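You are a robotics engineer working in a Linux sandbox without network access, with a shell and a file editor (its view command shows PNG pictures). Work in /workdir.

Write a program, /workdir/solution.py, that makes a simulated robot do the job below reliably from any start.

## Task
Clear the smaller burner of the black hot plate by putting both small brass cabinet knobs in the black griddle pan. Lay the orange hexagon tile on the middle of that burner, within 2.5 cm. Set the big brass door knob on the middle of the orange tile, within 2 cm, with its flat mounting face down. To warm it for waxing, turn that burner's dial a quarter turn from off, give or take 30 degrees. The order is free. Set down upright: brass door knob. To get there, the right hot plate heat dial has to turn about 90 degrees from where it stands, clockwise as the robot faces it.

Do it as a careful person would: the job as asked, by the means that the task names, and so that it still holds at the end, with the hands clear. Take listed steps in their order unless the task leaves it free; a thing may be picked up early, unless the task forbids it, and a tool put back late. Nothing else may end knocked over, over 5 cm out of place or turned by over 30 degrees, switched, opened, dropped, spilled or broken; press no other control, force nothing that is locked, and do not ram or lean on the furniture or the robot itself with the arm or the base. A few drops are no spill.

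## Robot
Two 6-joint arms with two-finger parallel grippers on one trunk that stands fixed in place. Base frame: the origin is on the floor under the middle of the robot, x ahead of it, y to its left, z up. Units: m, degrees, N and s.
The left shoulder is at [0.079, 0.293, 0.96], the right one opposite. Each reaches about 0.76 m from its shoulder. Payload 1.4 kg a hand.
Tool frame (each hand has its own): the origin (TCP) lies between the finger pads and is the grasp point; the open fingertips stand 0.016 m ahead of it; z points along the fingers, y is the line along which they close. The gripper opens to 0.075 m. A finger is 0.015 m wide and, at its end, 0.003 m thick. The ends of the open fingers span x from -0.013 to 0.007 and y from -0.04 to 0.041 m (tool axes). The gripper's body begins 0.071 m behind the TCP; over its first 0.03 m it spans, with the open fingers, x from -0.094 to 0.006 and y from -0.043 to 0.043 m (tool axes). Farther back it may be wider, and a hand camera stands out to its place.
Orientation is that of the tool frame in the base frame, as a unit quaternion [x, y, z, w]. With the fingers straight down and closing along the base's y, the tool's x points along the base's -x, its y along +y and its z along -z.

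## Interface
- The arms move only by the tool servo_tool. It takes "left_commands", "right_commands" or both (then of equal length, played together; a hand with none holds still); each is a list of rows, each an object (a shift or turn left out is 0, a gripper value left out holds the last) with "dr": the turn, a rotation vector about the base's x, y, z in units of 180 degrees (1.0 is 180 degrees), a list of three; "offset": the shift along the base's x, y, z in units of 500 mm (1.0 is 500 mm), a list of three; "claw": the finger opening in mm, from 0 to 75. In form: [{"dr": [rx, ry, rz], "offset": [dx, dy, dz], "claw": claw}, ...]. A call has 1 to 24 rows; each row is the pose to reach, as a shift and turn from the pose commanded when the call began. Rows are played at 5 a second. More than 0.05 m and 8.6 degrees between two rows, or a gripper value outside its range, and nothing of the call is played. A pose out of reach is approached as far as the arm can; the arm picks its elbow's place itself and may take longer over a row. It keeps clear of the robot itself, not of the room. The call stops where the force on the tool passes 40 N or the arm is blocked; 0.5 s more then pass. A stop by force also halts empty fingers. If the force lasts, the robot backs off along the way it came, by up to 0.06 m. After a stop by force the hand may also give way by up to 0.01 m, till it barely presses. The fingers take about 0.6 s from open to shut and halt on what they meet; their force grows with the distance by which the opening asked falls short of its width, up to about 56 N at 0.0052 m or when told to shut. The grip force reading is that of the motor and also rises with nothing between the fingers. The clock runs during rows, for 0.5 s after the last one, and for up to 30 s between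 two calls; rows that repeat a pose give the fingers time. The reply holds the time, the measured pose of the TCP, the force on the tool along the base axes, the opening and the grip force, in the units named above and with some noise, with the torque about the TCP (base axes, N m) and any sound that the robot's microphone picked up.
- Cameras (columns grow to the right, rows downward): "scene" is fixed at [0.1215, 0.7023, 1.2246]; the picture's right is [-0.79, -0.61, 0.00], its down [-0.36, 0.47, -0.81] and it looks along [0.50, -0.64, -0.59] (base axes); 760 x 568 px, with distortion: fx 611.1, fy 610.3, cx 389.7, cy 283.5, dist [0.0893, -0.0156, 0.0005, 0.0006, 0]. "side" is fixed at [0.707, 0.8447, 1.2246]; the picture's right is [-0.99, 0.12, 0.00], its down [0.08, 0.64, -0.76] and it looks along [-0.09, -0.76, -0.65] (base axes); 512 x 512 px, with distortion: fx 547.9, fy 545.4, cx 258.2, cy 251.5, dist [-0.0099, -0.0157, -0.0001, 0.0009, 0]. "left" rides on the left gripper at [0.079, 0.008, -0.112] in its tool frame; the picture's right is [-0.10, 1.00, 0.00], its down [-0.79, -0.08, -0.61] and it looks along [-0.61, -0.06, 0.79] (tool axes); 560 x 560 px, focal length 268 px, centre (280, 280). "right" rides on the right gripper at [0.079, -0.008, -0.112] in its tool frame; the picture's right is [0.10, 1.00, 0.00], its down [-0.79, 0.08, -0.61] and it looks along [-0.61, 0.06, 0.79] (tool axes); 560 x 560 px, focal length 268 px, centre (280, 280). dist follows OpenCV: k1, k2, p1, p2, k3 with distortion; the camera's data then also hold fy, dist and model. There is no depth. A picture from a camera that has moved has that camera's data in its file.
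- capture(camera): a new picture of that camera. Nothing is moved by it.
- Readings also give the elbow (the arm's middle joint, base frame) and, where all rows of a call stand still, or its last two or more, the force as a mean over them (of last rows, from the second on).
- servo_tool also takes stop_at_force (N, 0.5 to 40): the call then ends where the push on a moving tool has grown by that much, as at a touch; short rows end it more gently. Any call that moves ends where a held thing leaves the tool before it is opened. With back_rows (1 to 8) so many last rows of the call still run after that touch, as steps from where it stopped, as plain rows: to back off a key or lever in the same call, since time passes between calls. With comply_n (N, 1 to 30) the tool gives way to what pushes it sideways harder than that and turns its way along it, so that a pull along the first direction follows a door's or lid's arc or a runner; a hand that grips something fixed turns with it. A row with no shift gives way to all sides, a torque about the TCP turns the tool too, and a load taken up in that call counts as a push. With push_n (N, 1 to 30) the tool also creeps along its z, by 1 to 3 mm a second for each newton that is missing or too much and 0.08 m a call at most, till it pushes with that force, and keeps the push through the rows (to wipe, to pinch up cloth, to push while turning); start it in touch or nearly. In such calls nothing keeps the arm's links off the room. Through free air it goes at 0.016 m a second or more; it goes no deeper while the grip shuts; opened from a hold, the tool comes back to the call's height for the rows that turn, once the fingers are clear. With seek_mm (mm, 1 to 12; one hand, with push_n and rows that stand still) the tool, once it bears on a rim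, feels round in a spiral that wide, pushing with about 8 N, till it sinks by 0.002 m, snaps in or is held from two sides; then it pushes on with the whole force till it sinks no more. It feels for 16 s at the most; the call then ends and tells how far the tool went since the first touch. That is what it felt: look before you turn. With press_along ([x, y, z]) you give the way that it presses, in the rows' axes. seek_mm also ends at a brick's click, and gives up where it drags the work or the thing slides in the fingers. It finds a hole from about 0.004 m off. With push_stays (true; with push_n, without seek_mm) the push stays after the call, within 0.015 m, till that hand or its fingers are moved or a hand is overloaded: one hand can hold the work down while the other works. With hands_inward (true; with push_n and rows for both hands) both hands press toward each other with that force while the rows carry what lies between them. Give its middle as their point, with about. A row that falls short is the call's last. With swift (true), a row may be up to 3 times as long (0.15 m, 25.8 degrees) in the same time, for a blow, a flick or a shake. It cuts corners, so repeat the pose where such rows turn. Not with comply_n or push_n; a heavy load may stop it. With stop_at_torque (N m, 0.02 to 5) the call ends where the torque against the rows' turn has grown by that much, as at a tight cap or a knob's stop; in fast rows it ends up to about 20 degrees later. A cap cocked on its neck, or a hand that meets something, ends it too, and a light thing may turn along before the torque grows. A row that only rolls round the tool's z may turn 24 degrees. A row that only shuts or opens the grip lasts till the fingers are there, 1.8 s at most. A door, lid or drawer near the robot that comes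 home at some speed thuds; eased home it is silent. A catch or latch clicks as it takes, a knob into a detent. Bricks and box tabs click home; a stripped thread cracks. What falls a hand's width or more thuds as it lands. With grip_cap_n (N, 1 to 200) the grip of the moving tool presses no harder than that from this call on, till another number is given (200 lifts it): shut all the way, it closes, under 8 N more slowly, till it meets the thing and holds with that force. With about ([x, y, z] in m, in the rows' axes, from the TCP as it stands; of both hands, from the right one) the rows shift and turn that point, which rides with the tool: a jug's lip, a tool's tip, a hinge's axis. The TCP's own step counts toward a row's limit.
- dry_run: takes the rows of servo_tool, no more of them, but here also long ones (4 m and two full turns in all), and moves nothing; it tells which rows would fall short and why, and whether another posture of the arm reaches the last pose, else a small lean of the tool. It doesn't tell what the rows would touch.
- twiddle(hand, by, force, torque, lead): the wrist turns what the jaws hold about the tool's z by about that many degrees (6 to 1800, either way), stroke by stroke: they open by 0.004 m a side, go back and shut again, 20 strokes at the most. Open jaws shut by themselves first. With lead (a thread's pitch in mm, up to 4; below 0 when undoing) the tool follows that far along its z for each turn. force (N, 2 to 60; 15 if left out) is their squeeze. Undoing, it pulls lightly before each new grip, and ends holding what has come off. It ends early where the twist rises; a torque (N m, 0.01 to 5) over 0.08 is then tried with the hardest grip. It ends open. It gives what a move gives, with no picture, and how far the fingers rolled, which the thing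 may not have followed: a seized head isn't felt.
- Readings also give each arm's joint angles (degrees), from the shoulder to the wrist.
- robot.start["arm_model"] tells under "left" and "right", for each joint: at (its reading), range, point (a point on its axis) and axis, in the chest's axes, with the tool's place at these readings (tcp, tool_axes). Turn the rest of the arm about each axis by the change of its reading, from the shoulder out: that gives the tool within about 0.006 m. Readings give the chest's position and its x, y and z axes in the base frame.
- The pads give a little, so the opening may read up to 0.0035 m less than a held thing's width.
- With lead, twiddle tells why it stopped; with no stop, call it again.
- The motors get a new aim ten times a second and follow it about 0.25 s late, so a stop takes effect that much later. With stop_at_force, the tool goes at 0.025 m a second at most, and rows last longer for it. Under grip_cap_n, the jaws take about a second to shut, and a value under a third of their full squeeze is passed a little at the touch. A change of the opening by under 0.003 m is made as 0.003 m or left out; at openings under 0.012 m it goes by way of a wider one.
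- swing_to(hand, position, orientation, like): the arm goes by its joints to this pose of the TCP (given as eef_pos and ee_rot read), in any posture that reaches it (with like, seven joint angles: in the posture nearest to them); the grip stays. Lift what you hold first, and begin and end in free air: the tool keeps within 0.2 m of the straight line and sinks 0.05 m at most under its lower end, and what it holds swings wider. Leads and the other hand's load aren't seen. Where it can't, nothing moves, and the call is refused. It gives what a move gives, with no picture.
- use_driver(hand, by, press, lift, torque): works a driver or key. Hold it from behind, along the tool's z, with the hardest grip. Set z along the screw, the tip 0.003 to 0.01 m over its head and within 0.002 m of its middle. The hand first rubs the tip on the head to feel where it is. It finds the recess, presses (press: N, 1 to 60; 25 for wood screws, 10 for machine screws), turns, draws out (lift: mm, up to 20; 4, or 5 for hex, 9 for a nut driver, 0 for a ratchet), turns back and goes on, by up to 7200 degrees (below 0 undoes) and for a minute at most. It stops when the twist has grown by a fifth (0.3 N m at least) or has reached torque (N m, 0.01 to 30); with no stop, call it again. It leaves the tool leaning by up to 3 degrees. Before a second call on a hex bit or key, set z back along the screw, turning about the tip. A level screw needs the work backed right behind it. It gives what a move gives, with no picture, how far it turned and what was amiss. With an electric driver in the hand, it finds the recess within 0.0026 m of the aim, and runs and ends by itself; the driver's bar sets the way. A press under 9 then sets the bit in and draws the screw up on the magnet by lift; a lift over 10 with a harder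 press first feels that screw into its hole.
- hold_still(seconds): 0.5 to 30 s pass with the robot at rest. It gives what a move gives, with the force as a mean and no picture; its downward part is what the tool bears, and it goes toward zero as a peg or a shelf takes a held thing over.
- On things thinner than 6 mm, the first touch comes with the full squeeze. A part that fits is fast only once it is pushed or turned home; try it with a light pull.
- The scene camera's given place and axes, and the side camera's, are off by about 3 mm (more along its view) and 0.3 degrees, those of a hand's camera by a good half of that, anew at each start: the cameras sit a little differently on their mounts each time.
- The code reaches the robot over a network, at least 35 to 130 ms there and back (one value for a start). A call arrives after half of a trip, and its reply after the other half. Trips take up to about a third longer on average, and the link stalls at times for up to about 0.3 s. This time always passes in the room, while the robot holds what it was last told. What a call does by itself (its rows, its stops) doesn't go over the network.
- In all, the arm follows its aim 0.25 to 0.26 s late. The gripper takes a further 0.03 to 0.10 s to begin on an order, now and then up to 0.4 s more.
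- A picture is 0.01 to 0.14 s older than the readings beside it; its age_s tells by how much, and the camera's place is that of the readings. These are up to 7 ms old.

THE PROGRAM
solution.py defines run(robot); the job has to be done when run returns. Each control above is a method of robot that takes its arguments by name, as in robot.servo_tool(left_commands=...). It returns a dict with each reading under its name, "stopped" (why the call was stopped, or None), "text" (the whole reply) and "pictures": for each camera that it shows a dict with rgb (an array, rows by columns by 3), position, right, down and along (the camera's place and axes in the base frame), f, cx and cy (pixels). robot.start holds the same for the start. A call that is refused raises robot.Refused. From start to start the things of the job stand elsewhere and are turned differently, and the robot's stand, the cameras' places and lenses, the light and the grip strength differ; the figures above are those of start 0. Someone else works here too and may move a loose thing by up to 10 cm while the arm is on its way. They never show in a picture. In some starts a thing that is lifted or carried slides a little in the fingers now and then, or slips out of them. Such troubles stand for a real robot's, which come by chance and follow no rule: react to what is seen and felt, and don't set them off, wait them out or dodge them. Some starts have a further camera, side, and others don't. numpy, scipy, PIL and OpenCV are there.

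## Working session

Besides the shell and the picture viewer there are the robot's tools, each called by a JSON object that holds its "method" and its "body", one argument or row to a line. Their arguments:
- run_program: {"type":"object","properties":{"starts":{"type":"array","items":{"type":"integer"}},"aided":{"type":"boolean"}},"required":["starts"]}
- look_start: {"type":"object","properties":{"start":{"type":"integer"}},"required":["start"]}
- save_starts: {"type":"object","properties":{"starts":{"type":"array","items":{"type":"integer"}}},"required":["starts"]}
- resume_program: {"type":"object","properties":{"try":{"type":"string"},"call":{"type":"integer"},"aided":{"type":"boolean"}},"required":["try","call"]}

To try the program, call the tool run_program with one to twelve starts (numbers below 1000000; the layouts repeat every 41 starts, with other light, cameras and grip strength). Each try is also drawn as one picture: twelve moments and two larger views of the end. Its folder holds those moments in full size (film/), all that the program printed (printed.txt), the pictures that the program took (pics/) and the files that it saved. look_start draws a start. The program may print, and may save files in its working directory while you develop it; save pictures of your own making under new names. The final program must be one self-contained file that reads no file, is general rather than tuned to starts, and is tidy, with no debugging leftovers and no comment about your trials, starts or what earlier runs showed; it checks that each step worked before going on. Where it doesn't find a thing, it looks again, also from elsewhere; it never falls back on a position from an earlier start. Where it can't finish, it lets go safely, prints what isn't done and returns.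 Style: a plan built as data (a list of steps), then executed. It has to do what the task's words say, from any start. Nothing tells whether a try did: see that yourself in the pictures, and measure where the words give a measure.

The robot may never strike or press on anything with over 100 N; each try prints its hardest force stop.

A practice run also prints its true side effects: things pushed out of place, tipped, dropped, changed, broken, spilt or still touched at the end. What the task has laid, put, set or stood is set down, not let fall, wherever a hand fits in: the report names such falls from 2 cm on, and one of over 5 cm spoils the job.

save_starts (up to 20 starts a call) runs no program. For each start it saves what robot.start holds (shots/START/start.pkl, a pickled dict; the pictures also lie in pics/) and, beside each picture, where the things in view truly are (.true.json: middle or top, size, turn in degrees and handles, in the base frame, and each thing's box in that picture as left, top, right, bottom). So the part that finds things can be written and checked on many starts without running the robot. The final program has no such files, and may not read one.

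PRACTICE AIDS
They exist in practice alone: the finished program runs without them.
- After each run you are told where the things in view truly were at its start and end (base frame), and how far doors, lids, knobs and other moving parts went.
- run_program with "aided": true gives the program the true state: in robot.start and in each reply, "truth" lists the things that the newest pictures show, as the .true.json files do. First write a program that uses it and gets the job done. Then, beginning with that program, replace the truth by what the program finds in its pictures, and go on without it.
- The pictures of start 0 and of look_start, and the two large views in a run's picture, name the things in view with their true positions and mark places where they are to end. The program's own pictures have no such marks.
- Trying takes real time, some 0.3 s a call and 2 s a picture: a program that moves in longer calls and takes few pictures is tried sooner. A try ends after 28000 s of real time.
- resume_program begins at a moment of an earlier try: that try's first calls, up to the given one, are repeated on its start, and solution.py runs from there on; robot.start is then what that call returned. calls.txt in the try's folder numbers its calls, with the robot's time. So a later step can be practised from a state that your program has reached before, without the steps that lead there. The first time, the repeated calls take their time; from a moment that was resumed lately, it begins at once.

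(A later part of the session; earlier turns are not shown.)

```bash
cd /workdir/dev; cat p1.py p2.py p3.py p4.py
```

```text
"""Clear the small burner, lay the tile on it, stand the door knob on the tile and turn the burner's dial.

Lengths are in metres and angles in degrees. Positions are in the robot's base frame unless said otherwise.
"""
from contextlib import suppress
from dataclasses import dataclass, replace

import cv2
import numpy as np
from scipy.spatial.transform import Rotation

X, Y, Z = np.eye(3)


class Trouble(Exception):
    """A step did not go as planned."""


class Slip(Trouble):
    """The robot reports that a thing has left the fingers."""


# ---------------------------------------------------------------- geometry and arm kinematics

SIDES = {"left": 1, "right": -1}
UPPER_ARM, FOREARM, WRIST_LINK, WRIST_KINK = 0.264, 0.2522, 0.074, 13.76
WRIST_TO_TCP = np.array([0.044, 0.0, 0.1663])
JOINT_LOW = np.array([-100.0, -85.0, 7.0, -86.0, -86.0, -116.0])
JOINT_HIGH = np.array([100.0, 116.5, 135.0, 86.0, 86.0, 116.0])
LEAN = FOREARM / (UPPER_ARM + FOREARM)
BEND_ALONE = np.array([0.0, -LEAN, 1.0, LEAN - 1, 0.0, 0.0])
LEAST_GIVE = 1.5


def turn(axis, degrees):
    """Rotation matrices about axis 0, 1 or 2, one for each angle."""
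    angle = np.radians(degrees)
    matrix = np.zeros(np.shape(angle) + (3, 3))
    i, j = (axis + 1) % 3, (axis + 2) % 3
    matrix[..., axis, axis] = 1
    matrix[..., i, i] = matrix[..., j, j] = np.cos(angle)
    matrix[..., j, i] = np.sin(angle)
    matrix[..., i, j] = -np.sin(angle)
    return matrix


def spin(vector):
    """The rotation matrix of a rotation vector in degrees."""
    return Rotation.from_rotvec(vector, degrees=True).as_matrix()


def spin_between(start, end):
    """The rotation vector in degrees that turns the axes start into the axes end."""
    return Rotation.from_matrix(end @ np.swapaxes(start, -1, -2)).as_rotvec(degrees=True)


def attitude(heading, pitch, roll=0.0):
    """Tool axes for fingers that point along heading, pitch below level; at roll 0 they close level."""
    return turn(2, heading) @ turn(1, 90 + np.asarray(pitch)) @ turn(2, roll)


def level(heading):
    return turn(2, heading)[..., 0]


def heading_of(vector):
    return np.degrees(np.arctan2(vector[..., 1], vector[..., 0]))


def square_to(vector):
    """Two unit vectors at right angles to a vector and to each other."""
    return np.linalg.svd([vector])[2][1:]


def flat_distance(a, b):
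    return np.linalg.norm((np.asarray(a) - b)[..., :2], axis=-1)


def arm_base(side):
    return np.array([0.06, 0.3 * SIDES[side], 0.96])


def skeleton(base, joints):
    """Shoulder, elbow, first wrist joint, second wrist joint and the tool's axes."""
    swivel, lift, bend, nod, wag, roll = np.moveaxis(np.asarray(joints, float), -1, 0)
    plane = turn(2, swivel)
    hand = plane @ turn(1, lift + bend + WRIST_KINK + nod)
    shoulder = base + 0.02 * plane[..., 0]
    elbow = shoulder + UPPER_ARM * (plane @ turn(1, lift))[..., 2]
    wrist = elbow + FOREARM * (plane @ turn(1, lift + bend))[..., 2]
    return shoulder, elbow, wrist, wrist + WRIST_LINK * hand[..., 2], hand @ turn(0, wag) @ turn(2, roll)


def forward(base, joints):
    """The TCP and the tool's axes at these joint angles."""
    *_, wrist, axes = skeleton(base, joints)
    return wrist + axes @ WRIST_TO_TCP, axes


def elbow_give(shift, joints):
    """The part of a base shift that lies along the arm, in square degrees of the elbow's bend.

    The elbow bends by this over its angle to make up that part, which leaves a stretched arm too short.
    """
    along = (turn(2, joints[..., 0]) @ turn(1, joints[..., 1] + LEAN * joints[..., 2]))[..., 2]
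    return np.abs((shift * along).sum(-1)) * (1 / UPPER_ARM + 1 / FOREARM) * np.degrees(1) ** 2


def shortened(shift, joints):
    """The joint angles that show how far an arm with a shifted base truly reaches."""
    give = elbow_give(shift, joints)
    bend = np.maximum(joints[..., 2], np.sqrt(give))
    return joints + (np.hypot(bend, give / bend) - joints[..., 2])[..., None] * BEND_ALONE


def lengthened(shift, joints):
    """The inverse of shortened."""
    give, square = elbow_give(shift, joints), joints[..., 2] ** 2 / 2
    bend = np.sqrt(np.maximum(square + np.sqrt(np.maximum(square ** 2 - give ** 2, 0)), LEAST_GIVE * give))
    return joints + (bend - joints[..., 2])[..., None] * BEND_ALONE


def inverse(base, tcp, axes, offset, shift=0.0):
    """The joint angles that come nearest to tool poses, and how much farther the arm could reach (below 0: too far).

    The joints' ranges are moved by the offset; the base stands off its true place by the shift.
    """
    wrist = tcp - axes @ WRIST_TO_TCP - base
    swivel = heading_of(wrist)
    rest = turn(2, -swivel) @ axes
    slope = np.arctan2(rest[..., 0, 2], rest[..., 2, 2]) % (2 * np.pi)
    wag = -np.arcsin(np.clip(rest[..., 1, 2], -1, 1))
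    roll = np.arctan2(rest[..., 1, 0], rest[..., 1, 1])
    out = np.hypot(wrist[..., 0], wrist[..., 1]) - 0.02 - WRIST_LINK * np.sin(slope)
    up = wrist[..., 2] - WRIST_LINK * np.cos(slope)
    span, aim = np.hypot(out, up), np.degrees(np.arctan2(out, up)) % 360
    give = elbow_give(shift, np.stack([swivel, aim, 0 * aim], -1))
    least = np.maximum(np.clip((aim - JOINT_HIGH[1] - offset[1]) / LEAN, JOINT_LOW[2], 150), np.sqrt(LEAST_GIVE * give))
    longest = np.abs(UPPER_ARM + FOREARM * np.exp(1j * np.radians(np.hypot(least, give / least))))
    bend = np.arccos(np.maximum((np.minimum(span, longest) ** 2 - UPPER_ARM ** 2 - FOREARM ** 2) / (2 * UPPER_ARM * FOREARM), -1))
    lift = np.radians(aim) - np.arctan2(FOREARM * np.sin(bend), UPPER_ARM + FOREARM * np.cos(bend))
    nod = slope - lift - bend - np.radians(WRIST_KINK)
    return np.stack([swivel, *np.degrees([lift, bend, nod, wag, roll])], -1), longest - span


# ---------------------------------------------------------------- pictures

NEAR, FAR, ALL_ROUND = 1, -1, 0
DARK, BRIGHT, EITHER = 1, -1, 0
SHAPE_DOUBT, MARK_DOUBT = 0.0012, 0.003


class View:
    """A picture without lens distortion, its camera's place (eye) and axes (right, down, along as columns)."""

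    def __init__(self, picture):
        self.focal = np.array([picture["f"], picture.get("fy", picture["f"])])
        self.middle = np.array([picture["cx"], picture["cy"]]) - 0.5
        lens = np.array([[self.focal[0], 0, self.middle[0]], [0, self.focal[1], self.middle[1]], [0, 0, 1]])
        dist = np.array(picture.get("dist", np.zeros(5)), float)
        rgb = np.ascontiguousarray(picture["rgb"][..., :3], np.uint8)
        self.size = np.array(rgb.shape[1::-1])
        inside = cv2.undistort(np.full(rgb.shape[:2], 255, np.uint8), lens, dist) // 250
        self.free = cv2.erode(inside, np.ones((7, 7), np.uint8), borderValue=0)
        self.eye = np.array(picture["position"], float)
        self.axes = Rotation.from_matrix(np.transpose([picture["right"], picture["down"], picture["along"]])).as_matrix()
        rgb = cv2.GaussianBlur(cv2.undistort(rgb, lens, dist).astype(np.float32), (0, 0), 0.6)
        self.tone = np.sqrt(rgb.mean(-1) + 4)
        self.colours, self.blue = self.colour_maps(rgb); self.rgb = rgb
        self.plain = (1 - sum(self.colours.values())) * (rgb.max(-1) < 240)

    @staticmethod
    def colour_maps(rgb):
        """How surely each pixel is brass or orange, and how surely blue, once the light's colour cast is taken out."""
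        high = rgb.max(-1)
        grey = (high < 245) & (high - rgb.min(-1) < 0.33 * high)
        white = rgb[grey & (high >= np.percentile(high[grey], 75))].mean(0)
        red, green, blue = np.moveaxis(rgb / white, -1, 0)
        warm = np.clip(((red - blue) / (red + 0.08) - 0.16) / 0.24, 0, 1)
        yellow = np.clip(((green - blue) / np.maximum(red - blue, 0.01) - 0.42) / 0.14, 0, 1)
        pink = np.clip(((red - green) / (red + 0.5) - 0.06) / 0.08, 0, 1)
        colours = {"brass": warm * yellow * (green < 1.05 * red), "orange": np.maximum(warm, pink) * (1 - yellow) * (green > 0.3 * red)}
        return colours, np.clip(((blue - red) / (blue + 0.08) - 0.08) / 0.3, 0, 1)

    def pixels(self, points, eye=None, axes=None):
        """Where points show; those behind the camera land far outside the picture."""
        local = (points - (self.eye if eye is None else eye)) @ (self.axes if axes is None else axes)
        depth = local[..., 2:]
        return np.where(depth > 0.01, local[..., :2] / np.maximum(depth, 0.01) * self.focal + self.middle, -1e4)

    def rays(self, pixels):
        flat = (pixels - self.middle) / self.focal
        return np.concatenate([flat, np.ones_like(flat[..., :1])], -1) @ self.axes.T

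    def at_height(self, pixel, height):
        ray = self.rays(pixel)
        return self.eye + ray * (height - self.eye[2]) / min(ray[2], -1e-3)

    def sample(self, image, pixels):
        """The image at these pixels; beyond the picture its border, which is never free."""
        column, row = np.moveaxis(np.clip(np.rint(pixels), 0, self.size - 1).astype(int), -1, 0)
        return image[row, column]

    def cover(self, points):
        """Leave out what the convex hull of these points hides."""
        pixels = self.pixels(points)
        pixels = pixels[np.abs(pixels).max(-1) < 9e3]
        if len(pixels) > 2:
            cv2.fillConvexPoly(self.free, cv2.convexHull(pixels.astype(np.int32)), 0)

    def edge_field(self, blur):
        """For each pixel the way toward the brighter side, and the edge's way without that sign (angle doubled)."""
        grey = cv2.GaussianBlur(self.tone, (0, 0), 1.0)
        slope = (cv2.Sobel(grey, -1, 1, 0) + 1j * cv2.Sobel(grey, -1, 0, 1)) / 8
        way = slope / (np.abs(slope) + 1e-6)
        crest = cv2.Canny(np.int16(slope.real * 1000), np.int16(slope.imag * 1000), 60, 120, L2gradient=True) > 0
        strength = np.minimum(np.abs(slope), 0.5) * crest * self.free
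        parts = np.stack([way * strength, way ** 2 * strength], -1).astype(np.complex64)
        return cv2.GaussianBlur(parts.view(np.float32), (0, 0), blur).view(np.complex64)

    def nearest_edges(self, marks, reach):
        """How far the best edge lies outside each traced mark, in pixels, and how much it counts."""
        steps = np.arange(-reach - 1, reach + 1.01, 0.5)
        pixels, outward, contrast = marks[:, None, :2], marks[:, None, 2:4], marks[:, 4:5]
        profile = 0
        for shift in (-2, 0, 2):
            places = (pixels + steps[:, None] * outward + shift * outward[..., ::-1] * [-1, 1]).astype(np.float32)
            profile = profile + cv2.remap(self.tone, places, None, cv2.INTER_LINEAR, borderMode=cv2.BORDER_REPLICATE) / 3
        rise = profile[:, 2:] - profile[:, :-2]
        rise = np.where(contrast == EITHER, np.abs(rise), rise * contrast)
        before, here, after = rise[:, :-2], rise[:, 1:-1], rise[:, 2:]
        merit = here * (here >= before) * (here >= after) * np.exp(-0.5 * (steps[2:-2] / reach) ** 2)
        best = np.arange(len(marks)), merit.argmax(1)
        fine = 0.25 * (before[best] - after[best]) / np.minimum(before[best] - 2 * here[best] + after[best], -1e-6)
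        found = merit[best] > 0
        return steps[2:-2][best[1]] + fine * found, np.clip((here[best] - 0.12) / 0.4, 0, 1) * found


def grid(*axes):
    return np.stack(np.meshgrid(*axes, indexing="ij"), -1).reshape(-1, len(axes))


def circle(radius, height=0.0, count=16):
    return radius * level(np.arange(count) * 360 / count) + height * Z


def rectangle(front, back, right, left, height=0.0):
    return np.array([(front, right, height), (back, right, height), (back, left, height), (front, left, height)])


def placed(points, poses):
    """Points of a thing's own frame, for poses given as x, y, z and heading."""
    poses = np.asarray(poses, float)
    return points @ np.swapaxes(turn(2, poses[..., 3]), -1, -2) + poses[..., None, :3]


def outline(corners, shows=ALL_ROUND, inside=EITHER, spacing=0.01, closed=True):
    """Marks along a level polygon that runs anticlockwise.

    Each holds a point, one just ahead of it, on which side of the thing it shows and how the inside looks.
    """
    corners = np.asarray(corners, float)
    marks = []
    for start, end in list(zip(corners, np.roll(corners, -1, 0)))[:None if closed else -1]:
        length = np.linalg.norm(end - start)
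        count = max(int(length / spacing), 1)
        for part in (np.arange(count) + 0.5) / count:
            point = start + part * (end - start)
            marks.append([*point, *(point + 0.0005 * (end - start) / length), shows, inside])
    return np.array(marks)


def trace(marks, poses, view, eye=None, axes=None):
    """For each pose and mark: its pixel (far outside if hidden), the way outward, the inside's look, pixels a metre."""
    points, ahead = placed(marks[:, :3], poses), placed(marks[:, 3:6], poses)
    way, sight = ahead - points, (view.eye if eye is None else eye) - points
    shown = (way[..., 1] * sight[..., 0] - way[..., 0] * sight[..., 1]) * marks[:, 6] >= 0
    pixels = view.pixels(points, eye, axes)
    outward = (view.pixels(ahead, eye, axes) - pixels)[..., ::-1] * [-1, 1]
    outward /= np.linalg.norm(outward, axis=-1, keepdims=True) + 1e-9
    return np.dstack([np.where(shown[..., None], pixels, -1e4), outward, np.broadcast_to(marks[:, 7], shown.shape),
                      view.focal[0] / np.linalg.norm(sight, axis=-1)])


def edge_scores(views, draw, trials, blur):
    """For each trial, how well the marks that draw(view, trials) traces lie on edges."""
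    scores = np.zeros(len(trials))
    for view in views:
        ways = view.edge_field(blur)
        for batch in np.array_split(np.arange(len(trials)), len(trials) // 1000 + 1):
            marks = draw(view, trials[batch])
            back = marks[..., 2] - 1j * marks[..., 3]
            seen = view.sample(ways, marks[..., :2])
            match = np.where(marks[..., 4] == EITHER, seen[..., 1] * back ** 2, seen[..., 0] * back * marks[..., 4])
            scores[batch] += match.real.sum(-1)
    return scores


def fit_edges(views, draw, prior, spread, guess, reaches=(6, 4, 2.5, 2)):
    """Fit values, with a prior and its covariance, so that the traced marks lie on edges.

    Returns the values, their covariance, how many marks found an edge and how many were in sight.
    """
    values = np.array(guess, float)
    firmness = np.linalg.inv(spread)
    nudges = np.sqrt(np.diag(spread)) / 100
    for reach in reaches:
        found = [np.zeros((0, len(values) + 3))]
        for view in views:
            marks = draw(view, values + np.r_[[0 * nudges], np.diag(nudges)])
            marks = marks[:, view.sample(view.free, marks[..., :2]).all(0)]
            if marks.size:
                slopes = ((marks[1:, :, :2] - marks[0, :, :2]) * marks[0, :, 2:4]).sum(-1).T / nudges
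                found.append(np.column_stack([*view.nearest_edges(marks[0], reach + 1), marks[0, :, 5], slopes]))
        found = np.concatenate(found)
        misses, weights, scales, slopes = *found[:, :3].T, found[:, 3:]
        change = np.zeros(len(values))
        for width in np.maximum(reach / np.array([1, 2, 3, 3]), 1):
            trust = weights / (1 + ((misses - slopes @ change) / np.maximum(width, SHAPE_DOUBT * scales)) ** 2) ** 2
            pull = slopes.T * trust / (1 + (MARK_DOUBT * scales) ** 2)
            covariance = np.linalg.inv(pull @ slopes + firmness)
            change = covariance @ (pull @ misses + firmness @ (prior - values))
        values = values + change
    return values, covariance, trust.sum(), len(trust)


# ---------------------------------------------------------------- clearance

BEAM_MIDDLE, BEAM_HALF = np.array([0.0, 0.0, 0.824]), np.array([0.15, 0.42, 0.028])


def hand_balls(opening):
    """Balls (x, y, z, radius; tool axes) that cover the hand, its camera first, with the room they should keep."""
    body = [(0.086, 0.0, -0.122, 0.021), (0.02, 0.0, -0.12, 0.01), (0.05, 0.0, -0.12, 0.01)]
    body += [(-0.044, 0.0, z, 0.036) for z in (-0.11, -0.15, -0.185)]
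    body += [(x, y, z, 0.005) for x in (0.006, -0.044, -0.094) for y in (-0.043, 0, 0.043) for z in (-0.071, -0.09)]
    finger = np.array([(x, y, 0.016 - back, 0.04 * back) for back in (0.0, 0.012, 0.025, 0.04, 0.058, 0.076)
                       for x in (0.006, -0.008 - back / 2, -0.008 - back) for y in (0, 0.003 + 0.28 * back)])
    finger[:, 1] += opening / 2
    return np.r_[body, finger, finger * [1, -1, 1, 1]]


@dataclass
class Solid:
    """An upright box (two half sizes), cylinder (one) or tube (with a hollow) that the arms keep clear of."""
    centre: np.ndarray
    half: tuple
    top: float
    heading: float = 0.0
    hollow: float = 0.0

    def rim_distance(self, points):
        """The level distance of points from the outline, below 0 inside."""
        local = (points - self.centre) @ turn(2, self.heading)[:, :2]
        if len(self.half) == 2:
            over = np.abs(local) - self.half
            return np.linalg.norm(np.maximum(over, 0), axis=-1) + np.minimum(over.max(-1), 0)
        radius = np.linalg.norm(local, axis=-1)
        return np.maximum(radius - self.half[0], self.hollow - radius) if self.hollow else radius - self.half[0]

    def distance(self, points):
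        aside, above = self.rim_distance(points), points[..., 2] - self.top
        return np.hypot(np.maximum(aside, 0), np.maximum(above, 0)) + np.minimum(np.maximum(aside, above), 0)


def arm_balls(base, joints, balls):
    """The middles and radii of the balls on the tool, then of those that cover the arm up to the elbow."""
    _, elbow, wrist, knuckle, axes = skeleton(base, joints)
    tool = (knuckle + axes @ WRIST_TO_TCP)[..., None, :] + balls[:, :3] @ np.swapaxes(axes, -1, -2)
    links = [(wrist + knuckle) / 2] + [wrist + (elbow - wrist) * part for part in np.linspace(0, 1, 5)]
    return np.concatenate([tool, np.stack(links, -2)], -2), np.r_[balls[:, 3], 0.045, 0.052, 0.04, 0.044, 0.052, 0.065]


def clearance(base, joints, balls, solids):
    """The least room between the arm, with these balls on its tool, and the solids."""
    points, radii = arm_balls(base, joints, balls)
    return np.min([(solid.distance(points) - radii).min(-1) for solid in solids], axis=0)


def body_clearance(base, joints, balls):
    """The least room to the beam that bears the arms, and between the hand's camera and the upper arm."""
    points, radii = arm_balls(base, joints, balls)
    beam = np.linalg.norm(np.maximum(np.abs(points - BEAM_MIDDLE) - BEAM_HALF, 0), axis=-1) - radii
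    shoulder, elbow = skeleton(base, joints)[:2]
    upper_arm = np.linalg.norm(np.linspace(shoulder, elbow, 9) - points[..., 0, :], axis=-1).min(0) - 0.058
    return np.minimum(beam.min(-1), upper_arm)


def support(solids, points):
    """The height of the highest solid under points."""
    return np.max([np.where(solid.rim_distance(points) < 0, solid.top, -1) for solid in solids], axis=0)


def even(solids, spots, radius):
    """Whether the support is at one height for that far round each spot."""
    return (support(solids, spots[:, None] + circle(radius)) == support(solids, spots)[:, None]).all(1)


def in_sight(points, eye, solids):
    """Which points none of the solids hides from an eye."""
    way = eye - points
    rays = points + np.arange(0.01, 0.3, 0.01)[:, None, None] / np.maximum(np.linalg.norm(way, axis=-1, keepdims=True), 0.3) * way
    return np.min([solid.distance(rays).min(0) for solid in solids], axis=0) > -0.002


# ---------------------------------------------------------------- driving an arm

FRICTION_LAG = np.array([0.2, 0.8, 0.35, 0.3, 0.22, 0.22])
STILL = np.array([0.3, 0.3, 0.3, 0.4, 0.4, 0.5])
SOFTNESS = np.array([0.8, 0.8, 0.6, 4.0, 4.0, 4.0])
MOST_SAG = np.array([0.4, 0.7, 1.0, 1.3, 0.6, 0.7])
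POSTURE_LEEWAY = np.array([0.0, 1.5, 0.0, 0.0, 0.0, 0.0])


class Arm:
    """One arm. Its hand truly is where it would be with offsets on the read joint angles and a shifted base.

    The pictures reveal both. The arm is driven by these corrected angles; its links stand in the posture
    that takes the hand to the same pose from the unshifted base.
    """

    def __init__(self, robot, side):
        self.robot, self.side = robot, side
        self.reply = robot.start
        self.base = self.read_base = arm_base(side)
        self.offset = np.zeros(6)
        self.sag = np.zeros(6)
        self.sense = np.zeros(6)
        self.load = 0.0
        self.body_gap = 0.014
        self.aim = self.read_pose()
        self.target = self.read_joints()

    def reading(self, name):
        return self.reply[f"{self.side}_{name}"]

    def read_pose(self):
        return np.array(self.reading("eef_pos")), Rotation.from_quat(self.reading("ee_rot")).as_matrix()

    def read_joints(self):
        angles, mirror = self.reading("joint angles"), -SIDES[self.side]
        return np.array([mirror * angles[0], angles[1], angles[3] - WRIST_KINK, angles[4],
                         mirror * (angles[5] - 90), mirror * angles[6]])

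    def opening(self):
        return self.reading("gripper_width")

    def corrected(self, read):
        return shortened(self.base - self.read_base, read + self.offset)

    def as_read(self, joints):
        return lengthened(self.base - self.read_base, joints) - self.offset

    def joints(self):
        return self.corrected(self.read_joints())

    def sent(self):
        """The joint angles that the arm was last sent to."""
        return self.corrected(self.target)

    def pose(self):
        """Where the TCP and the tool's axes truly are."""
        tcp, axes = self.read_pose()
        read_tcp, read_axes = forward(self.read_base, self.read_joints())
        true_tcp, true_axes = forward(self.base, self.joints())
        return tcp + true_tcp - read_tcp, true_axes @ read_axes.T @ axes

    def goal(self):
        return forward(self.base, self.sent())

    def reach(self, tcp, axes):
        return inverse(self.base, tcp, axes, self.offset, self.base - self.read_base)

    def solve(self, tcp, axes):
        return self.reach(tcp, axes)[0]

    def posture(self, tcp, axes):
        """The angles at which the joints truly stand for poses, and how much farther the links could reach."""
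        return inverse(self.read_base, tcp, axes, POSTURE_LEEWAY)

    def within_reach(self, joints):
        """The same joint angles, drawn in where the links could not follow."""
        return self.solve(*forward(self.read_base, self.posture(*forward(self.base, joints))[0]))

    def room(self, joints, balls, solids):
        """The room that is left at these joint angles. The robot guards its own body by the read ones."""
        return np.minimum(clearance(self.read_base, self.posture(*forward(self.base, joints))[0], balls, solids),
                          body_clearance(self.read_base, self.as_read(joints), balls) - self.body_gap)

    def halted(self, why):
        """Take up the thread where the arm has got to, and give up the move."""
        self.target, self.sense = self.read_joints(), np.zeros(6)
        self.aim = self.read_pose() if self.reply["stopped"] else forward(self.read_base, self.target + self.sag)
        raise (Slip if "left the tool" in why else Trouble)(f"the {self.side} arm {why}")

    def short_rows(self, path):
        """The same path, with further rows where a step would be too long."""
        path = np.r_[[self.target], path]
        tcp, axes = forward(self.read_base, path)
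        lengths = np.maximum(np.linalg.norm(np.diff(tcp, axis=0), axis=1) / 0.036,
                             np.linalg.norm(spin_between(axes[:-1], axes[1:]), axis=1) / 7)
        return np.concatenate([np.linspace(start, end, int(length) + 2)[1:] for start, end, length in zip(path, path[1:], lengths)])

    def follow(self, path, claw=None, load=None, learn=True, **options):
        """Play joint angles as rows, leading each joint by its friction, its sag and the load (N) taken on."""
        path, poses = self.short_rows(self.as_read(self.within_reach(np.array(path)))), []
        loads = np.linspace(self.load, self.load if load is None else load, len(path) + 1)[1:]
        for target, self.load in zip(path, loads):
            self.sense = np.clip(self.sense + (target - self.target) / STILL, -1, 1)
            self.target = target
            levers = (forward(self.base, target + np.degrees(0.001) * np.eye(6))[0] - forward(self.base, target)[0])[:, 2] / 0.001
            droop = self.sag + self.load * levers * SOFTNESS
            command = target + droop + FRICTION_LAG * self.sense
            command[2] = max(command[2], JOINT_LOW[2] - 1)
            command = np.clip(command, JOINT_LOW - 1.4, JOINT_HIGH + 1.4)
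            poses.append(forward(self.read_base, command))
        for first in range(0, len(poses), 24):
            rows = [{"offset": ((tcp - self.aim[0]) / 0.5).tolist(), "dr": (spin_between(self.aim[1], axes) / 180).tolist()}
                    for tcp, axes in poses[first:first + 24]]
            if claw is not None:
                rows[0]["claw"] = float(claw) * 1000
            try:
                self.reply = self.robot.servo_tool(**{f"{self.side}_commands": rows}, **options)
            except self.robot.Refused as refusal:
                self.halted(f"may not move so: {refusal}")
            self.aim = poses[first + len(rows) - 1]
            if self.reply["stopped"]:
                self.halted(f"was stopped: {self.reply['stopped']}")
            if "would meet" in self.reply["text"]:
                self.body_gap += 0.008
                self.halted("came too near the robot itself")
            if np.linalg.norm(self.read_pose()[0] - self.aim[0]) > 0.05:
                self.halted("fell short")
        if learn:
            if np.linalg.norm(self.pose()[0] - self.goal()[0]) > 0.02:
                self.halted("is not where it was sent")
            lag = command - self.read_joints() - droop
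            slack = FRICTION_LAG * (1 - np.abs(self.sense))
            surplus = lag - FRICTION_LAG * self.sense
            self.sag = np.clip(self.sag + 0.5 * (surplus - np.clip(surplus, -slack, slack)), -MOST_SAG, MOST_SAG)

    def swing(self, *route, **options):
        """Go through these joint angles, all joints in step."""
        path = []
        for start, end in zip([self.sent(), *route], route):
            tcp, axes = forward(self.base, np.linspace(start, end, 21))
            rows = 20 * max(np.linalg.norm(np.diff(tcp, axis=0), axis=1).max() / 0.03,
                            np.linalg.norm(spin_between(axes[:-1], axes[1:]), axis=1).max() / 6.5)
            path.extend(start + eased(rows)[:, None] * (end - start))
        self.follow(path, **options)

    def straight(self, tcp, axes=None, step=0.008):
        """Joint angles along a straight line to a pose."""
        start, start_axes = self.goal()
        twist = np.zeros(3) if axes is None else spin_between(start_axes, axes)
        parts = eased(max(np.linalg.norm(tcp - start) / step, np.linalg.norm(twist) / 4))[:, None]
        return self.solve(start + parts * (tcp - start), spin(parts * twist) @ start_axes)

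    def glide(self, tcp, axes=None, step=0.008, **options):
        self.follow(self.straight(tcp, axes, step), **options)

    def settle(self, tcp, axes, tolerance=0.0015, limit=0.03, tries=4):
        """Take out what is left of the error, mostly with the light joints. Returns the last error."""
        for _ in range(tries):
            now, now_axes = self.pose()
            if np.linalg.norm(tcp - now) < tolerance:
                break
            if np.linalg.norm(tcp - now) > limit:
                raise Trouble(f"the {self.side} hand did not get to its place")
            joints = self.joints()
            still, still_axes = forward(self.base, joints)
            moved, moved_axes = forward(self.base, joints + 0.1 * np.eye(6))
            effect = np.c_[(moved - still) * 1000, spin_between(still_axes, moved_axes) * 0.6].T * 10
            error = np.r_[(tcp - now) * 1000, spin_between(now_axes, axes) * 0.6]
            effort = np.diag([0.6, 2.0, 0.6, 0.3, 0.3, 0.2])
            change = np.linalg.lstsq(np.r_[effect, effort], np.r_[error, np.zeros(6)], rcond=None)[0]
            change = np.clip(change, -2.5, 2.5)
            self.target = self.read_joints()
            self.follow(joints + [[0.5], [1.0]] * change)
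        return tcp - self.pose()[0]

    def grip(self, opening, force=200):
        """Move the fingers alone; their opening tells what they hold. The joints lose their lead, or they would creep on."""
        self.sense = np.zeros(6)
        with suppress(Slip):
            self.follow([self.sent()] * 4, claw=opening, learn=False, grip_cap_n=force)


def eased(rows):
    """Parts of a move, from just above 0 to 1, that slow down toward the end; none is longer than 1 / rows."""
    count = int(rows * 1.2) + 2
    speed = np.minimum(np.arange(count, 0, -1) / 3, 1) * np.minimum(np.arange(1, count + 1) / 2, 1)
    return np.cumsum(speed) / speed.sum()
```

```bash
cd /workdir/dev; cat p5.py p6.py
```

```text
# ---------------------------------------------------------------- the work place

# Heights are above the counter. The hot plate's own frame starts under the middle of its smaller burner,
# with x away from the dials and y toward the bigger burner.
COUNTER_HEIGHT = 0.44
PLATE_TOP, RING_TOP, BURNER_TOP, PAN_FLOOR, PAN_TOP = 0.0616, 0.0655, 0.075, 0.0795, 0.091
BURNER_RADIUS, RING_RADIUS, PAN_RADIUS, PAN_FLOOR_RADIUS = 0.0725, 0.0805, 0.125, 0.103
BIG_BURNER = np.array([0.0, 0.25, 0.0])
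PLATE_LID = rectangle(-0.1248, 0.1238, -0.124, 0.374, PLATE_TOP)
PLATE_FOOT = rectangle(-0.1348, 0.1217, -0.1226, 0.373, 0.0097)
DIAL_FOOT, DIAL_AXIS, DIAL_WIDTH = np.array([-0.138, 0.0, 0.0375]), np.array([0.977, 0.0, -0.21]), 0.034
DIAL_RIM = DIAL_FOOT + circle(0.016, count=24) @ turn(1, -78).T
LANDMARKS = {
    "plate": np.r_[outline(PLATE_LID, FAR, DARK), outline(PLATE_FOOT, NEAR, DARK, closed=False),
                   outline(PLATE_FOOT[[3, 0]], NEAR, BRIGHT, closed=False),
                   outline(circle(RING_RADIUS, RING_TOP, 72), NEAR, BRIGHT)],
    "dials": np.r_[outline(DIAL_RIM, inside=BRIGHT), outline(DIAL_RIM + BIG_BURNER, inside=BRIGHT)],
    "pan": np.r_[outline(circle(PAN_RADIUS, PAN_TOP, 72), FAR), outline(circle(PAN_RADIUS, PAN_TOP, 36), NEAR, BRIGHT, 1)],
    "counter": outline([0.9 * Y, 0 * Y], inside=BRIGHT, closed=False),
    "counter's end": outline([0 * X, 0.45 * X], inside=BRIGHT, closed=False),
}
# Where the poses of the landmarks and the errors of the cameras and joints stand among the fitted values.
SLOTS = {"plate": [0, 1, 2, 3], "dials": [0, 1, 2, 3], "pan": [4, 5, 2, 3], "counter": [6, 7, 2, 8], "counter's end": [6, 7, 2, 8],
         "scene": np.arange(9, 15), "side": np.arange(15, 21), "left": np.arange(21, 27), "right": np.arange(27, 33),
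         "left play": np.arange(33, 39), "right play": np.arange(39, 45),
         "left base": np.arange(45, 48), "right base": np.arange(48, 51)}
POSE_DOUBT = [0.015, 0.015, 0.003, 3.0, 0.01, 0.01, 0.01, 0.01, 1.0]
CAMERA_DOUBT = [0.004] * 3 + [0.3] * 3
JOINT_DOUBT = [0.4, 0.3, 0.3, 2.8, 1.8, 2.8]
JOINT_PLAY = [0.2, 0.2, 0.25, 0.35, 0.3, 0.3]
BASE_DOUBT = [0.003] * 3
FIRST_SPREAD = np.diag(np.r_[POSE_DOUBT, 2 * CAMERA_DOUBT, 2 * JOINT_DOUBT, 2 * JOINT_PLAY, 2 * BASE_DOUBT] ** 2)
HOME, HOME_ERROR = np.array([0.0, 33.0, 80.0, 53.0, 0.0, 0.0]), np.array([0.005, 0.002, 0.002])
FLEX = np.array([0.0, 0.0, 0.5, 0.8, 0.0, 0.0])
# How a hand's camera may sit off its given place (along its own axes), and the edges of a finger that tell (tool axes).
MOUNT_SHIFTS, MOUNT_DOUBT = grid(*[np.linspace(-0.0048, 0.0048, 25)] * 2, np.linspace(-0.009, 0.009, 31)), [0.0015, 0.0015, 0.003]
FINGER_EDGES = (np.array([(-0.0439, 0.0014, -0.029), (-0.0058, -0.0004, 0.0132)]),
                np.array([(0.0061, 0.0027, 0.0122), (0.006, 0.0073, -0.0127), (0.006, 0.0181, -0.0384)]))


def arm_errors(side, values, joints):
    """The shifted base of an arm, and the offsets on these read joint angles, that give its hand's true pose.

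    Each joint has a lasting offset, some play, and flexes under the weight of the next link.
    The base is shifted so that the lasting offsets leave the TCP nearly in its place in the home posture.
    """
    lasting, play, shift = (values[..., SLOTS[side + part]] for part in ("", " play", " base"))
    base = arm_base(side) + HOME_ERROR * [1, SIDES[side], 1] + shift + forward(0, HOME)[0] - forward(0, HOME + lasting)[0]
    slopes = np.cumsum(joints) - joints[0] + WRIST_KINK * (np.arange(6) > 2)
    return base, lasting + play + FLEX * np.sin(np.radians(slopes))


def hand_hulls(opening):
    """Convex sets of points (tool axes) round the fingers and the gripper's body."""
    finger = np.array([[0.008, -0.001, 0.018], [-0.014, -0.001, 0.018], [0.008, 0.005, 0.018], [0.008, -0.001, -0.066],
                       [0.008, 0.03, -0.066], [0.008, 0.03, -0.05], [-0.085, -0.001, -0.055], [-0.085, 0.02, -0.055]])
    finger += opening / 2 * Y
    return [finger, finger * [1, -1, 1], grid([0.008, -0.09], [-0.058, 0.058], [-0.057, -0.085]),
            grid([0.0, -0.088], [-0.044, 0.044], [-0.08, -0.17])]


class Site:
    """The hot plate, the pan and the counter, fitted together with the errors of the cameras and the joints."""

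    def __init__(self, robot, arms):
        self.robot, self.arms = robot, arms
        self.values = np.zeros(len(FIRST_SPREAD))
        self.spread = FIRST_SPREAD.copy()
        self.last_looked = {side: arm.read_joints() for side, arm in arms.items()}
        self.mount_scores = dict.fromkeys(arms, -0.05 * np.square(MOUNT_SHIFTS / MOUNT_DOUBT).sum(1))
        self.fixed = [name for name in robot.start["pictures"] if name not in arms]

    def pose(self, landmark):
        return self.values[SLOTS[landmark]]

    def point(self, local, landmark="plate"):
        return placed(np.atleast_2d(local), self.pose(landmark)).reshape(np.shape(local))

    def local(self, points):
        """Points in the hot plate's own frame."""
        pose = self.pose("plate")
        return (points - pose[:3]) @ turn(2, pose[3])

    def solids(self):
        """What stands in the arms' way, by name. An oven with things on it adjoins the counter's right end."""
        _, _, floor, heading = self.pose("plate")
        along, pan = self.pose("counter")[3], self.pose("pan")[:3]
        return {
            "counter": Solid(self.point([0.26, 0.7, 0], "counter"), (0.26, 0.7), floor, along),
            "oven": Solid(self.point([0.26, -0.3, 0], "counter"), (0.26, 0.3), floor + 0.3, along),
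            "things on the oven": Solid(self.point([0.29, -0.3, 0], "counter"), (0.23, 0.295), floor + 0.47, along),
            "plate": Solid(self.point(PLATE_LID.mean(0)), tuple(np.ptp(PLATE_LID, axis=0)[:2] / 2), floor + PLATE_TOP, heading),
            "ring": Solid(self.point(0 * Z), (RING_RADIUS,), floor + RING_TOP),
            "burner": Solid(self.point(0 * Z), (BURNER_RADIUS,), floor + BURNER_TOP),
            "pan": Solid(pan, (PAN_FLOOR_RADIUS,), floor + PAN_FLOOR),
            "pan rim": Solid(pan, (PAN_RADIUS,), floor + PAN_TOP, hollow=PAN_FLOOR_RADIUS),
        }

    def view(self, camera):
        """A new picture, placed as well as is known, with the arms masked out."""
        view = View(self.robot.capture(camera=camera)["pictures"][camera])
        view.camera, view.mount = camera, (view.eye, view.axes)
        if camera in self.arms:
            view.joints = self.arms[camera].read_joints()
            tcp, axes = forward(arm_base(camera), view.joints)
            view.mount = (view.eye - tcp) @ axes, axes.T @ view.axes
            self.check_mount(view, self.arms[camera])
        view.eye, view.axes = self.camera_pose(view, self.values)
        for side, arm in self.arms.items():
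            tcp, axes = arm.pose()
            for hull in hand_hulls(arm.opening()):
                view.cover(tcp + hull @ axes.T)
            if side != camera:
                bones = skeleton(arm.read_base, arm.posture(tcp, axes)[0])[:4]
                for ends in zip(bones, bones[1:]):
                    view.cover((np.array(ends)[:, None] + 0.06 * np.r_[np.eye(3), -np.eye(3)]).reshape(-1, 3))
        view.plain *= view.free
        return view

    def check_mount(self, view, arm):
        """Gather evidence of where a hand's camera sits, from where the open fingers show in its picture."""
        if arm.opening() < 0.04:
            return
        tcp, tool = arm.read_pose()
        eye, axes = (view.eye - tcp) @ tool, tool.T @ view.axes
        marks = np.concatenate([outline((edge + arm.opening() / 2 * Y) * [1, side, 1], spacing=0.004, closed=False)
                                for edge in FINGER_EDGES for side in (1, -1)])
        poses = -MOUNT_SHIFTS @ axes.T @ np.eye(3, 4)
        scores = edge_scores([view], lambda view, trials: trace(marks, trials, view, eye, axes), poses, 1.0)
        self.mount_scores[arm.side] = self.mount_scores[arm.side] + scores

    def camera_pose(self, view, values):
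        eye, axes = view.mount
        if view.camera not in self.arms:
            errors = values[..., SLOTS[view.camera]]
            return eye + errors[..., :3], spin(errors[..., 3:]) @ axes
        base, offset = arm_errors(view.camera, values, view.joints)
        tcp, tool = forward(base, shortened(base - arm_base(view.camera), view.joints + offset))
        return tcp + tool @ (eye + axes @ MOUNT_SHIFTS[self.mount_scores[view.camera].argmax()]), tool @ axes

    def tracer(self, views, landmarks=LANDMARKS, thin=1):
        """A function that traces the landmarks in one of these views for trials of all the values."""
        screens = [self.solids()[name] for name in ("plate", "pan", "pan rim")]
        marks = {(view, name): LANDMARKS[name][in_sight(self.point(LANDMARKS[name][:, :3], name), view.eye, screens)][::thin]
                 for view in views for name in landmarks}

        def draw(view, trials):
            eye, axes = self.camera_pose(view, trials)
            return np.concatenate([trace(marks[view, name], trials[:, SLOTS[name]], view, eye[:, None], axes)
                                   for name in landmarks], axis=1)
        return draw

    def adopt(self, values, spread, views):
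        self.values, self.spread = values, spread
        for side, arm in self.arms.items():
            arm.base, arm.offset = arm_errors(side, values, arm.read_joints())
        for view in views:
            view.eye, view.axes = self.camera_pose(view, values)

    def align(self, view, landmarks, trials=5000):
        """Search as widely as the doubt goes for the values that explain a picture, then fit them.

        Returns the share of the marks in sight that found their edge.
        """
        views = [view]
        draw, sketch = self.tracer(views, landmarks), self.tracer(views, landmarks, thin=3)
        random, root = np.random.default_rng(0), np.linalg.cholesky(self.spread)
        steps = np.zeros((1, len(self.values)))
        for blur, width, kept in ((8, 1.2, 400), (4, 0.35, 150), (2.5, 0.18, 60), (1.5, 0.1, 30)):
            steps = steps[random.integers(len(steps), size=trials)] + width * random.normal(size=(trials, len(self.values)))
            steps = steps[np.argsort(-edge_scores(views, sketch, self.values + steps @ root.T, blur))[:kept * trials // 5000]]
        fits = [fit_edges(views, draw, self.values, self.spread, self.values + root @ step) for step in (0 * steps[0], *steps[::3])]
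        values, spread, found, sought = max(fits, key=lambda fit: fit[2] - np.square(np.linalg.solve(root, fit[0] - self.values)).sum() / 2)
        self.adopt(values, spread, views)
        return found / (sought + 10)

    def refit(self, views, landmarks):
        """Fit all values afresh to these views."""
        prior = np.where(np.arange(len(self.values)) < len(POSE_DOUBT), self.values, 0)
        prior[SLOTS["plate"][2]] = COUNTER_HEIGHT
        self.adopt(*fit_edges(views, self.tracer(views, landmarks), prior, FIRST_SPREAD, self.values, (4, 3, 2))[:2], views)

    def search(self, views, landmark, beside, xs, ys, turns=(0,)):
        """Put a landmark in that one of these poses, given in another one's frame, in which its outline shows best."""
        poses = grid(xs, ys, [0], turns)
        poses = np.c_[self.point(poses[:, :3], beside), self.pose(beside)[3] + poses[:, 3]]
        scores = edge_scores(views, lambda view, trials: trace(LANDMARKS[landmark], trials, view), poses, 1.5)
        self.values[SLOTS[landmark]] = poses[scores.argmax()]

    def find_plate(self, views):
        body = np.r_[outline(PLATE_LID, FAR, DARK, 0.04), outline(PLATE_FOOT, NEAR, DARK, 0.04)]
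        rings = np.r_[outline(circle(BURNER_RADIUS, BURNER_TOP, 12), spacing=1),
                      outline(circle(PAN_RADIUS, PAN_TOP) + BIG_BURNER, spacing=1)]
        poses = grid(np.arange(0.3, 0.85, 0.015), np.arange(-0.65, 0.5, 0.015), [COUNTER_HEIGHT], np.arange(-60, 61, 4))
        scores = edge_scores(views, lambda view, trials: trace(body, trials, view), poses, 5)
        best = np.argsort(-scores)[:3000]
        scores = scores[best] + edge_scores(views, lambda view, trials: trace(rings, trials, view), poses[best], 4)
        self.values[SLOTS["plate"]] = poses[best[scores.argmax()]]
        self.values[SLOTS["pan"][:2]] = self.point(BIG_BURNER)[:2]

    def survey(self, fixed, hands):
        """Find the landmarks and the arms' errors from scratch. Returns whether all pictures bear them out.

        In the end each picture is matched anew to what the others show, in case it had locked on to wrong edges.
        """
        self.adopt(np.zeros(len(FIRST_SPREAD)), FIRST_SPREAD.copy(), fixed + hands)
        self.find_plate(fixed)
        for view in fixed:
            self.align(view, ["plate"])
        self.search(fixed, "pan", "plate", *(BIG_BURNER[:2, None] + np.arange(-0.06, 0.061, 0.003)))
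        self.search(fixed, "counter", "plate", np.arange(-0.45, -0.14, 0.002), [-0.3], np.arange(-1, 8.1, 0.5))
        self.refit(fixed, ["plate", "pan", "counter"])
        for view in hands:
            self.align(view, ["plate", "pan", "counter"])
        views, shares = fixed + hands, []
        self.search(views, "counter's end", "counter", [0], np.arange(-0.5, 0.1, 0.002))
        for view in views:
            self.refit([other for other in views if other is not view], LANDMARKS)
            shares.append(self.align(view, LANDMARKS))
        self.refit(views, LANDMARKS); self.shares = shares
        return min(shares) > 0.38

    def update(self, view, afresh=False):
        """Let a new picture of a hand's camera correct that arm's joint offsets; afresh, little is taken as known."""
        lasting, play = SLOTS[view.camera], SLOTS[f"{view.camera} play"]
        kept = np.ones(len(self.values))
        kept[play] = 0.8 * np.exp(-np.abs(view.joints - self.last_looked[view.camera]).max() / 30)
        self.values = kept * self.values
        self.spread = self.spread * np.outer(kept, kept) + FIRST_SPREAD * (1 - kept ** 2)
        self.spread[lasting, lasting] += afresh * np.square(JOINT_DOUBT) / 2
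        self.last_looked[view.camera] = view.joints
        return self.align(view, LANDMARKS, 5000 if afresh else 2000)


# ---------------------------------------------------------------- the loose things

BOX_HALF, BOX_HEIGHT, BOX_BAND = (0.045, 0.03), 0.05, 0.28
TILE_CORNER, TILE_FLAT, TILE_THICKNESS = 0.045, 0.039, 0.007


def lathe(*profile):
    """Convex pieces of a round thing, from (radius, height) pairs."""
    return np.array([np.r_[circle(*low), circle(*high)] for low, high in zip(profile, profile[1:])])


@dataclass(eq=False)
class Thing:
    """A loose thing: how it looks, and its middle and axes as last seen."""
    name: str
    colour: str
    pieces: np.ndarray
    middle: np.ndarray = None
    axes: np.ndarray = None

    def __post_init__(self):
        self.radius, self.height = self.pieces[..., 0].max(), np.ptp(self.pieces[..., 2])
        self.pieces = self.pieces - (self.pieces[..., 2].max() - self.height / 2) * Z

    def seen(self):
        return self.middle is not None

    def rise(self, axes):
        """How high the middle is above what the thing rests on."""
        return self.height / 2 if abs(axes[2, 2]) > 0.7 else self.radius

    def base(self):
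        return self.middle - self.rise(self.axes) * Z

    def solid(self):
        radius = self.radius if abs(self.axes[2, 2]) > 0.7 else np.hypot(self.radius, self.height / 2)
        return Solid(self.middle, (radius,), self.middle[2] + self.rise(self.axes))

    def area(self, view, middle):
        """Roughly how many pixels it fills where nothing hides it."""
        return 1.2 * self.radius * self.height * (view.focal[0] / np.linalg.norm(middle - view.eye)) ** 2

    def overlap(self, view, middle, axes):
        """Of the pixels that it would fill in that pose: the evidence for it, those of its colour, those in sight."""
        pixels = view.pixels(middle + self.pieces @ axes.T)
        low = np.maximum(pixels.min((0, 1)) - 2, 0).astype(int)
        high = np.minimum(pixels.max((0, 1)) + 3, view.size).astype(int)
        if pixels.min() < -9e3 or np.any(high <= low):
            return np.zeros(3)
        mask = np.zeros((high - low)[::-1], np.uint8)
        for piece in (pixels - low) * 16:
            cv2.fillConvexPoly(mask, cv2.convexHull(piece.astype(np.int32)), 255, cv2.LINE_AA, 4)
        window = np.s_[low[1]:high[1], low[0]:high[0]]
        colour, plain = view.colours[self.colour][window] * mask / 255, view.plain[window] * (mask / 255)
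        return np.array([colour.sum() - 0.4 * plain.sum(), colour.sum(), colour.sum() + plain.sum()])

    def fit(self, views, pose_of, units):
        """The pose pose_of(values), for values near 0, in which it shows best, and the evidence for that pose."""
        def evidence(values):
            return sum(self.overlap(view, *pose_of(values))[0] / area for view, area in zip(views, areas))

        values = np.zeros(len(units))
        areas = [self.area(view, pose_of(values)[0]) for view in views]
        best = evidence(values)
        for size in (8, 4, 2, 1, 0.5):
            for _ in range(4):
                trials = values + size * np.r_[np.diag(units), -np.diag(units)]
                scores = [evidence(trial) for trial in trials]
                if max(scores) <= best:
                    break
                values, best = trials[np.argmax(scores)], max(scores)
        return pose_of(values), best

    def fit_resting(self, views, middle, axes):
        """The same for a thing that may only have slid and turned on its support."""
        units = [0.001, 0.001] if self.colour == "brass" and abs(axes[2, 2]) > 0.7 else [0.001, 0.001, 2.0]
        return self.fit(views, lambda values: (middle + [*values[:2], 0], turn(2, sum(values[2:])) @ axes), units)

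    def share(self, views, middle, axes):
        """Which share of it shows its colour, as far as it is in sight, in the picture that shows it best."""
        return max(coloured / (seen + 25) for _, coloured, seen in (self.overlap(view, middle, axes) for view in views))

    def screen(self, view, solids):
        """Leave those pixels out of a picture in which one of the solids stands before the thing."""
        size = np.hypot(self.radius, self.height / 2) + 0.01
        points = self.middle + grid(*[np.linspace(-size, size, 41)] * 2) @ square_to(self.middle - view.eye)
        hidden = ~in_sight(points, view.eye, [solid for solid in solids if solid.top > self.base()[2] + 0.004])
        reach = 1 + 0.08 * size * view.focal[0] / np.linalg.norm(self.middle - view.eye)
        for pixel in view.pixels(points[hidden]):
            cv2.circle(view.plain, np.int32(pixel), int(reach), 0, -1)

    def erase(self, views):
        """Take the thing out of the pictures' colour maps, so that it is not found twice."""
        for view in views:
            mask = np.zeros_like(view.free)
            for piece in view.pixels(self.middle + self.pieces @ self.axes.T):
                if piece.min() > -9e3:
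                    cv2.fillConvexPoly(mask, cv2.convexHull(piece.astype(np.int32)), 1)
            kept = 1 - cv2.dilate(mask, np.ones((7, 7), np.uint8))
            view.colours[self.colour] *= kept
            view.plain *= kept


def make_things():
    knob = lathe((0.0125, 0), (0.015, 0.0045), (0.006, 0.0125), (0.005, 0.021), (0.009, 0.025))
    return [Thing("tile", "orange", np.r_[circle(TILE_CORNER, 0, 6), circle(TILE_CORNER, TILE_THICKNESS, 6)][None]),
            Thing("door knob", "brass", lathe((0.031, 0), (0.031, 0.005), (0.012, 0.012), (0.011, 0.03), (0.024, 0.041),
                                              (0.027, 0.05), (0.016, 0.064))),
            Thing("first cabinet knob", "brass", knob), Thing("second cabinet knob", "brass", knob)]


def find(thing, views, solids, heights=()):
    """Search pictures for a thing that rests on one of the solids or at one of the heights. Returns its pose."""
    places = []
    for view in views:
        count, _, stats, centres = cv2.connectedComponentsWithStats(np.uint8(view.colours[thing.colour] > 0.5))
        for centre in centres[1:][stats[1:, cv2.CC_STAT_AREA] > 12]:
            for top in {solid.top for solid in solids} | set(heights):
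                place = view.at_height(centre, top + thing.height / 2)
                under = support(solids, place)
                if under == top or top in heights and 0 < under < top:
                    places.append(place)
    places.sort(key=lambda place: -sum(thing.overlap(view, place, np.eye(3))[0] / thing.area(view, place) for view in views))
    distinct = [place for index, place in enumerate(places)
                if all(np.linalg.norm(place - other) > 0.008 for other in places[:index])]
    fits = [thing.fit_resting(views, place, np.eye(3)) for place in distinct[:4]]
    if fits:
        pose, _ = max(fits, key=lambda fit: fit[1])
        return pose, thing.share(views, *pose)
    return None, 0


def find_box(tile, views, box):
    """The box under the tile, by the blue bands along the foot of its long sides and along one edge of its top.

    As far as the pictures don't say otherwise, it is where it was last seen, or else under the tile's middle.
    """
    along, across = grid(np.linspace(-0.95, 0.95, 16) * BOX_HALF[0], np.linspace(0.15, 0.85, 3)).T
    bands = [(np.outer(along, X) + side * BOX_HALF[1] * Y + np.outer(across, BOX_BAND * BOX_HEIGHT * Z), side * Y) for side in (1, -1)]
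    bands.append((np.outer(along, X) + np.outer(1 - 2 * BOX_BAND * across, BOX_HALF[1] * Y) + BOX_HEIGHT * Z, Z))
    foot = tile.base() - BOX_HEIGHT * Z
    last = box if box and box.rim_distance(tile.middle) < 0 else None

    def scores(poses):
        total = -4 * flat_distance(poses, (last.centre if last else foot) @ np.eye(3, 4))
        if last:
            total -= 0.1 * np.abs(np.sin(np.radians(poses[:, 3] - last.heading)))
        for view in views:
            evidence = cv2.GaussianBlur((1.4 * view.blue - 0.4 * view.plain) * view.free, (0, 0), 0.7)
            sight = (view.eye - foot) / np.linalg.norm(view.eye - foot)
            for points, normal in bands:
                facing = np.maximum(turn(2, poses[:, 3]) @ normal @ sight, 0)
                total += facing * view.sample(evidence, view.pixels(placed(points, poses))).mean(1)
        return total

    poses = np.r_[foot, 0] + grid(*[np.linspace(-0.042, 0.042, 15)] * 2, [0], np.arange(0, 360, 8))
    poses = poses[np.argsort(-scores(poses))[:6], None] + grid(*[np.linspace(-0.004, 0.004, 9)] * 2, [0], np.linspace(-6, 6, 9))
    best = max(zip(scores(poses.reshape(-1, 4)), poses.reshape(-1, 4)), key=lambda pair: pair[0])[1]
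    return Solid(best[:3], BOX_HALF, tile.base()[2], best[3])


def read_dial(view, foot, heading):
    """How far the dial's fin is turned clockwise from upright (-45 to 135), and how clearly it shows (0 to 1)."""
    axis, right = turn(2, heading) @ DIAL_AXIS, level(heading - 90)
    across, up = np.meshgrid(*[np.linspace(-0.012, 0.012, 49)] * 2)
    pixels = view.pixels(foot - 0.012 * axis + across[..., None] * right + up[..., None] * np.cross(right, axis))
    face = cv2.remap(view.tone, pixels.astype(np.float32), None, cv2.INTER_LINEAR)
    upward, rightward = np.gradient(cv2.GaussianBlur(face, (0, 0), 1.5))
    slope = (rightward + 1j * upward) * (np.hypot(across, up) < 0.011) * view.sample(view.free, pixels)
    ways = slope ** 2 / (np.abs(slope) + 0.02)
    return (45 - np.degrees(np.angle(ways.sum())) / 2) % 180 - 45, np.abs(ways.sum()) / (np.abs(ways).sum() + 1)
```

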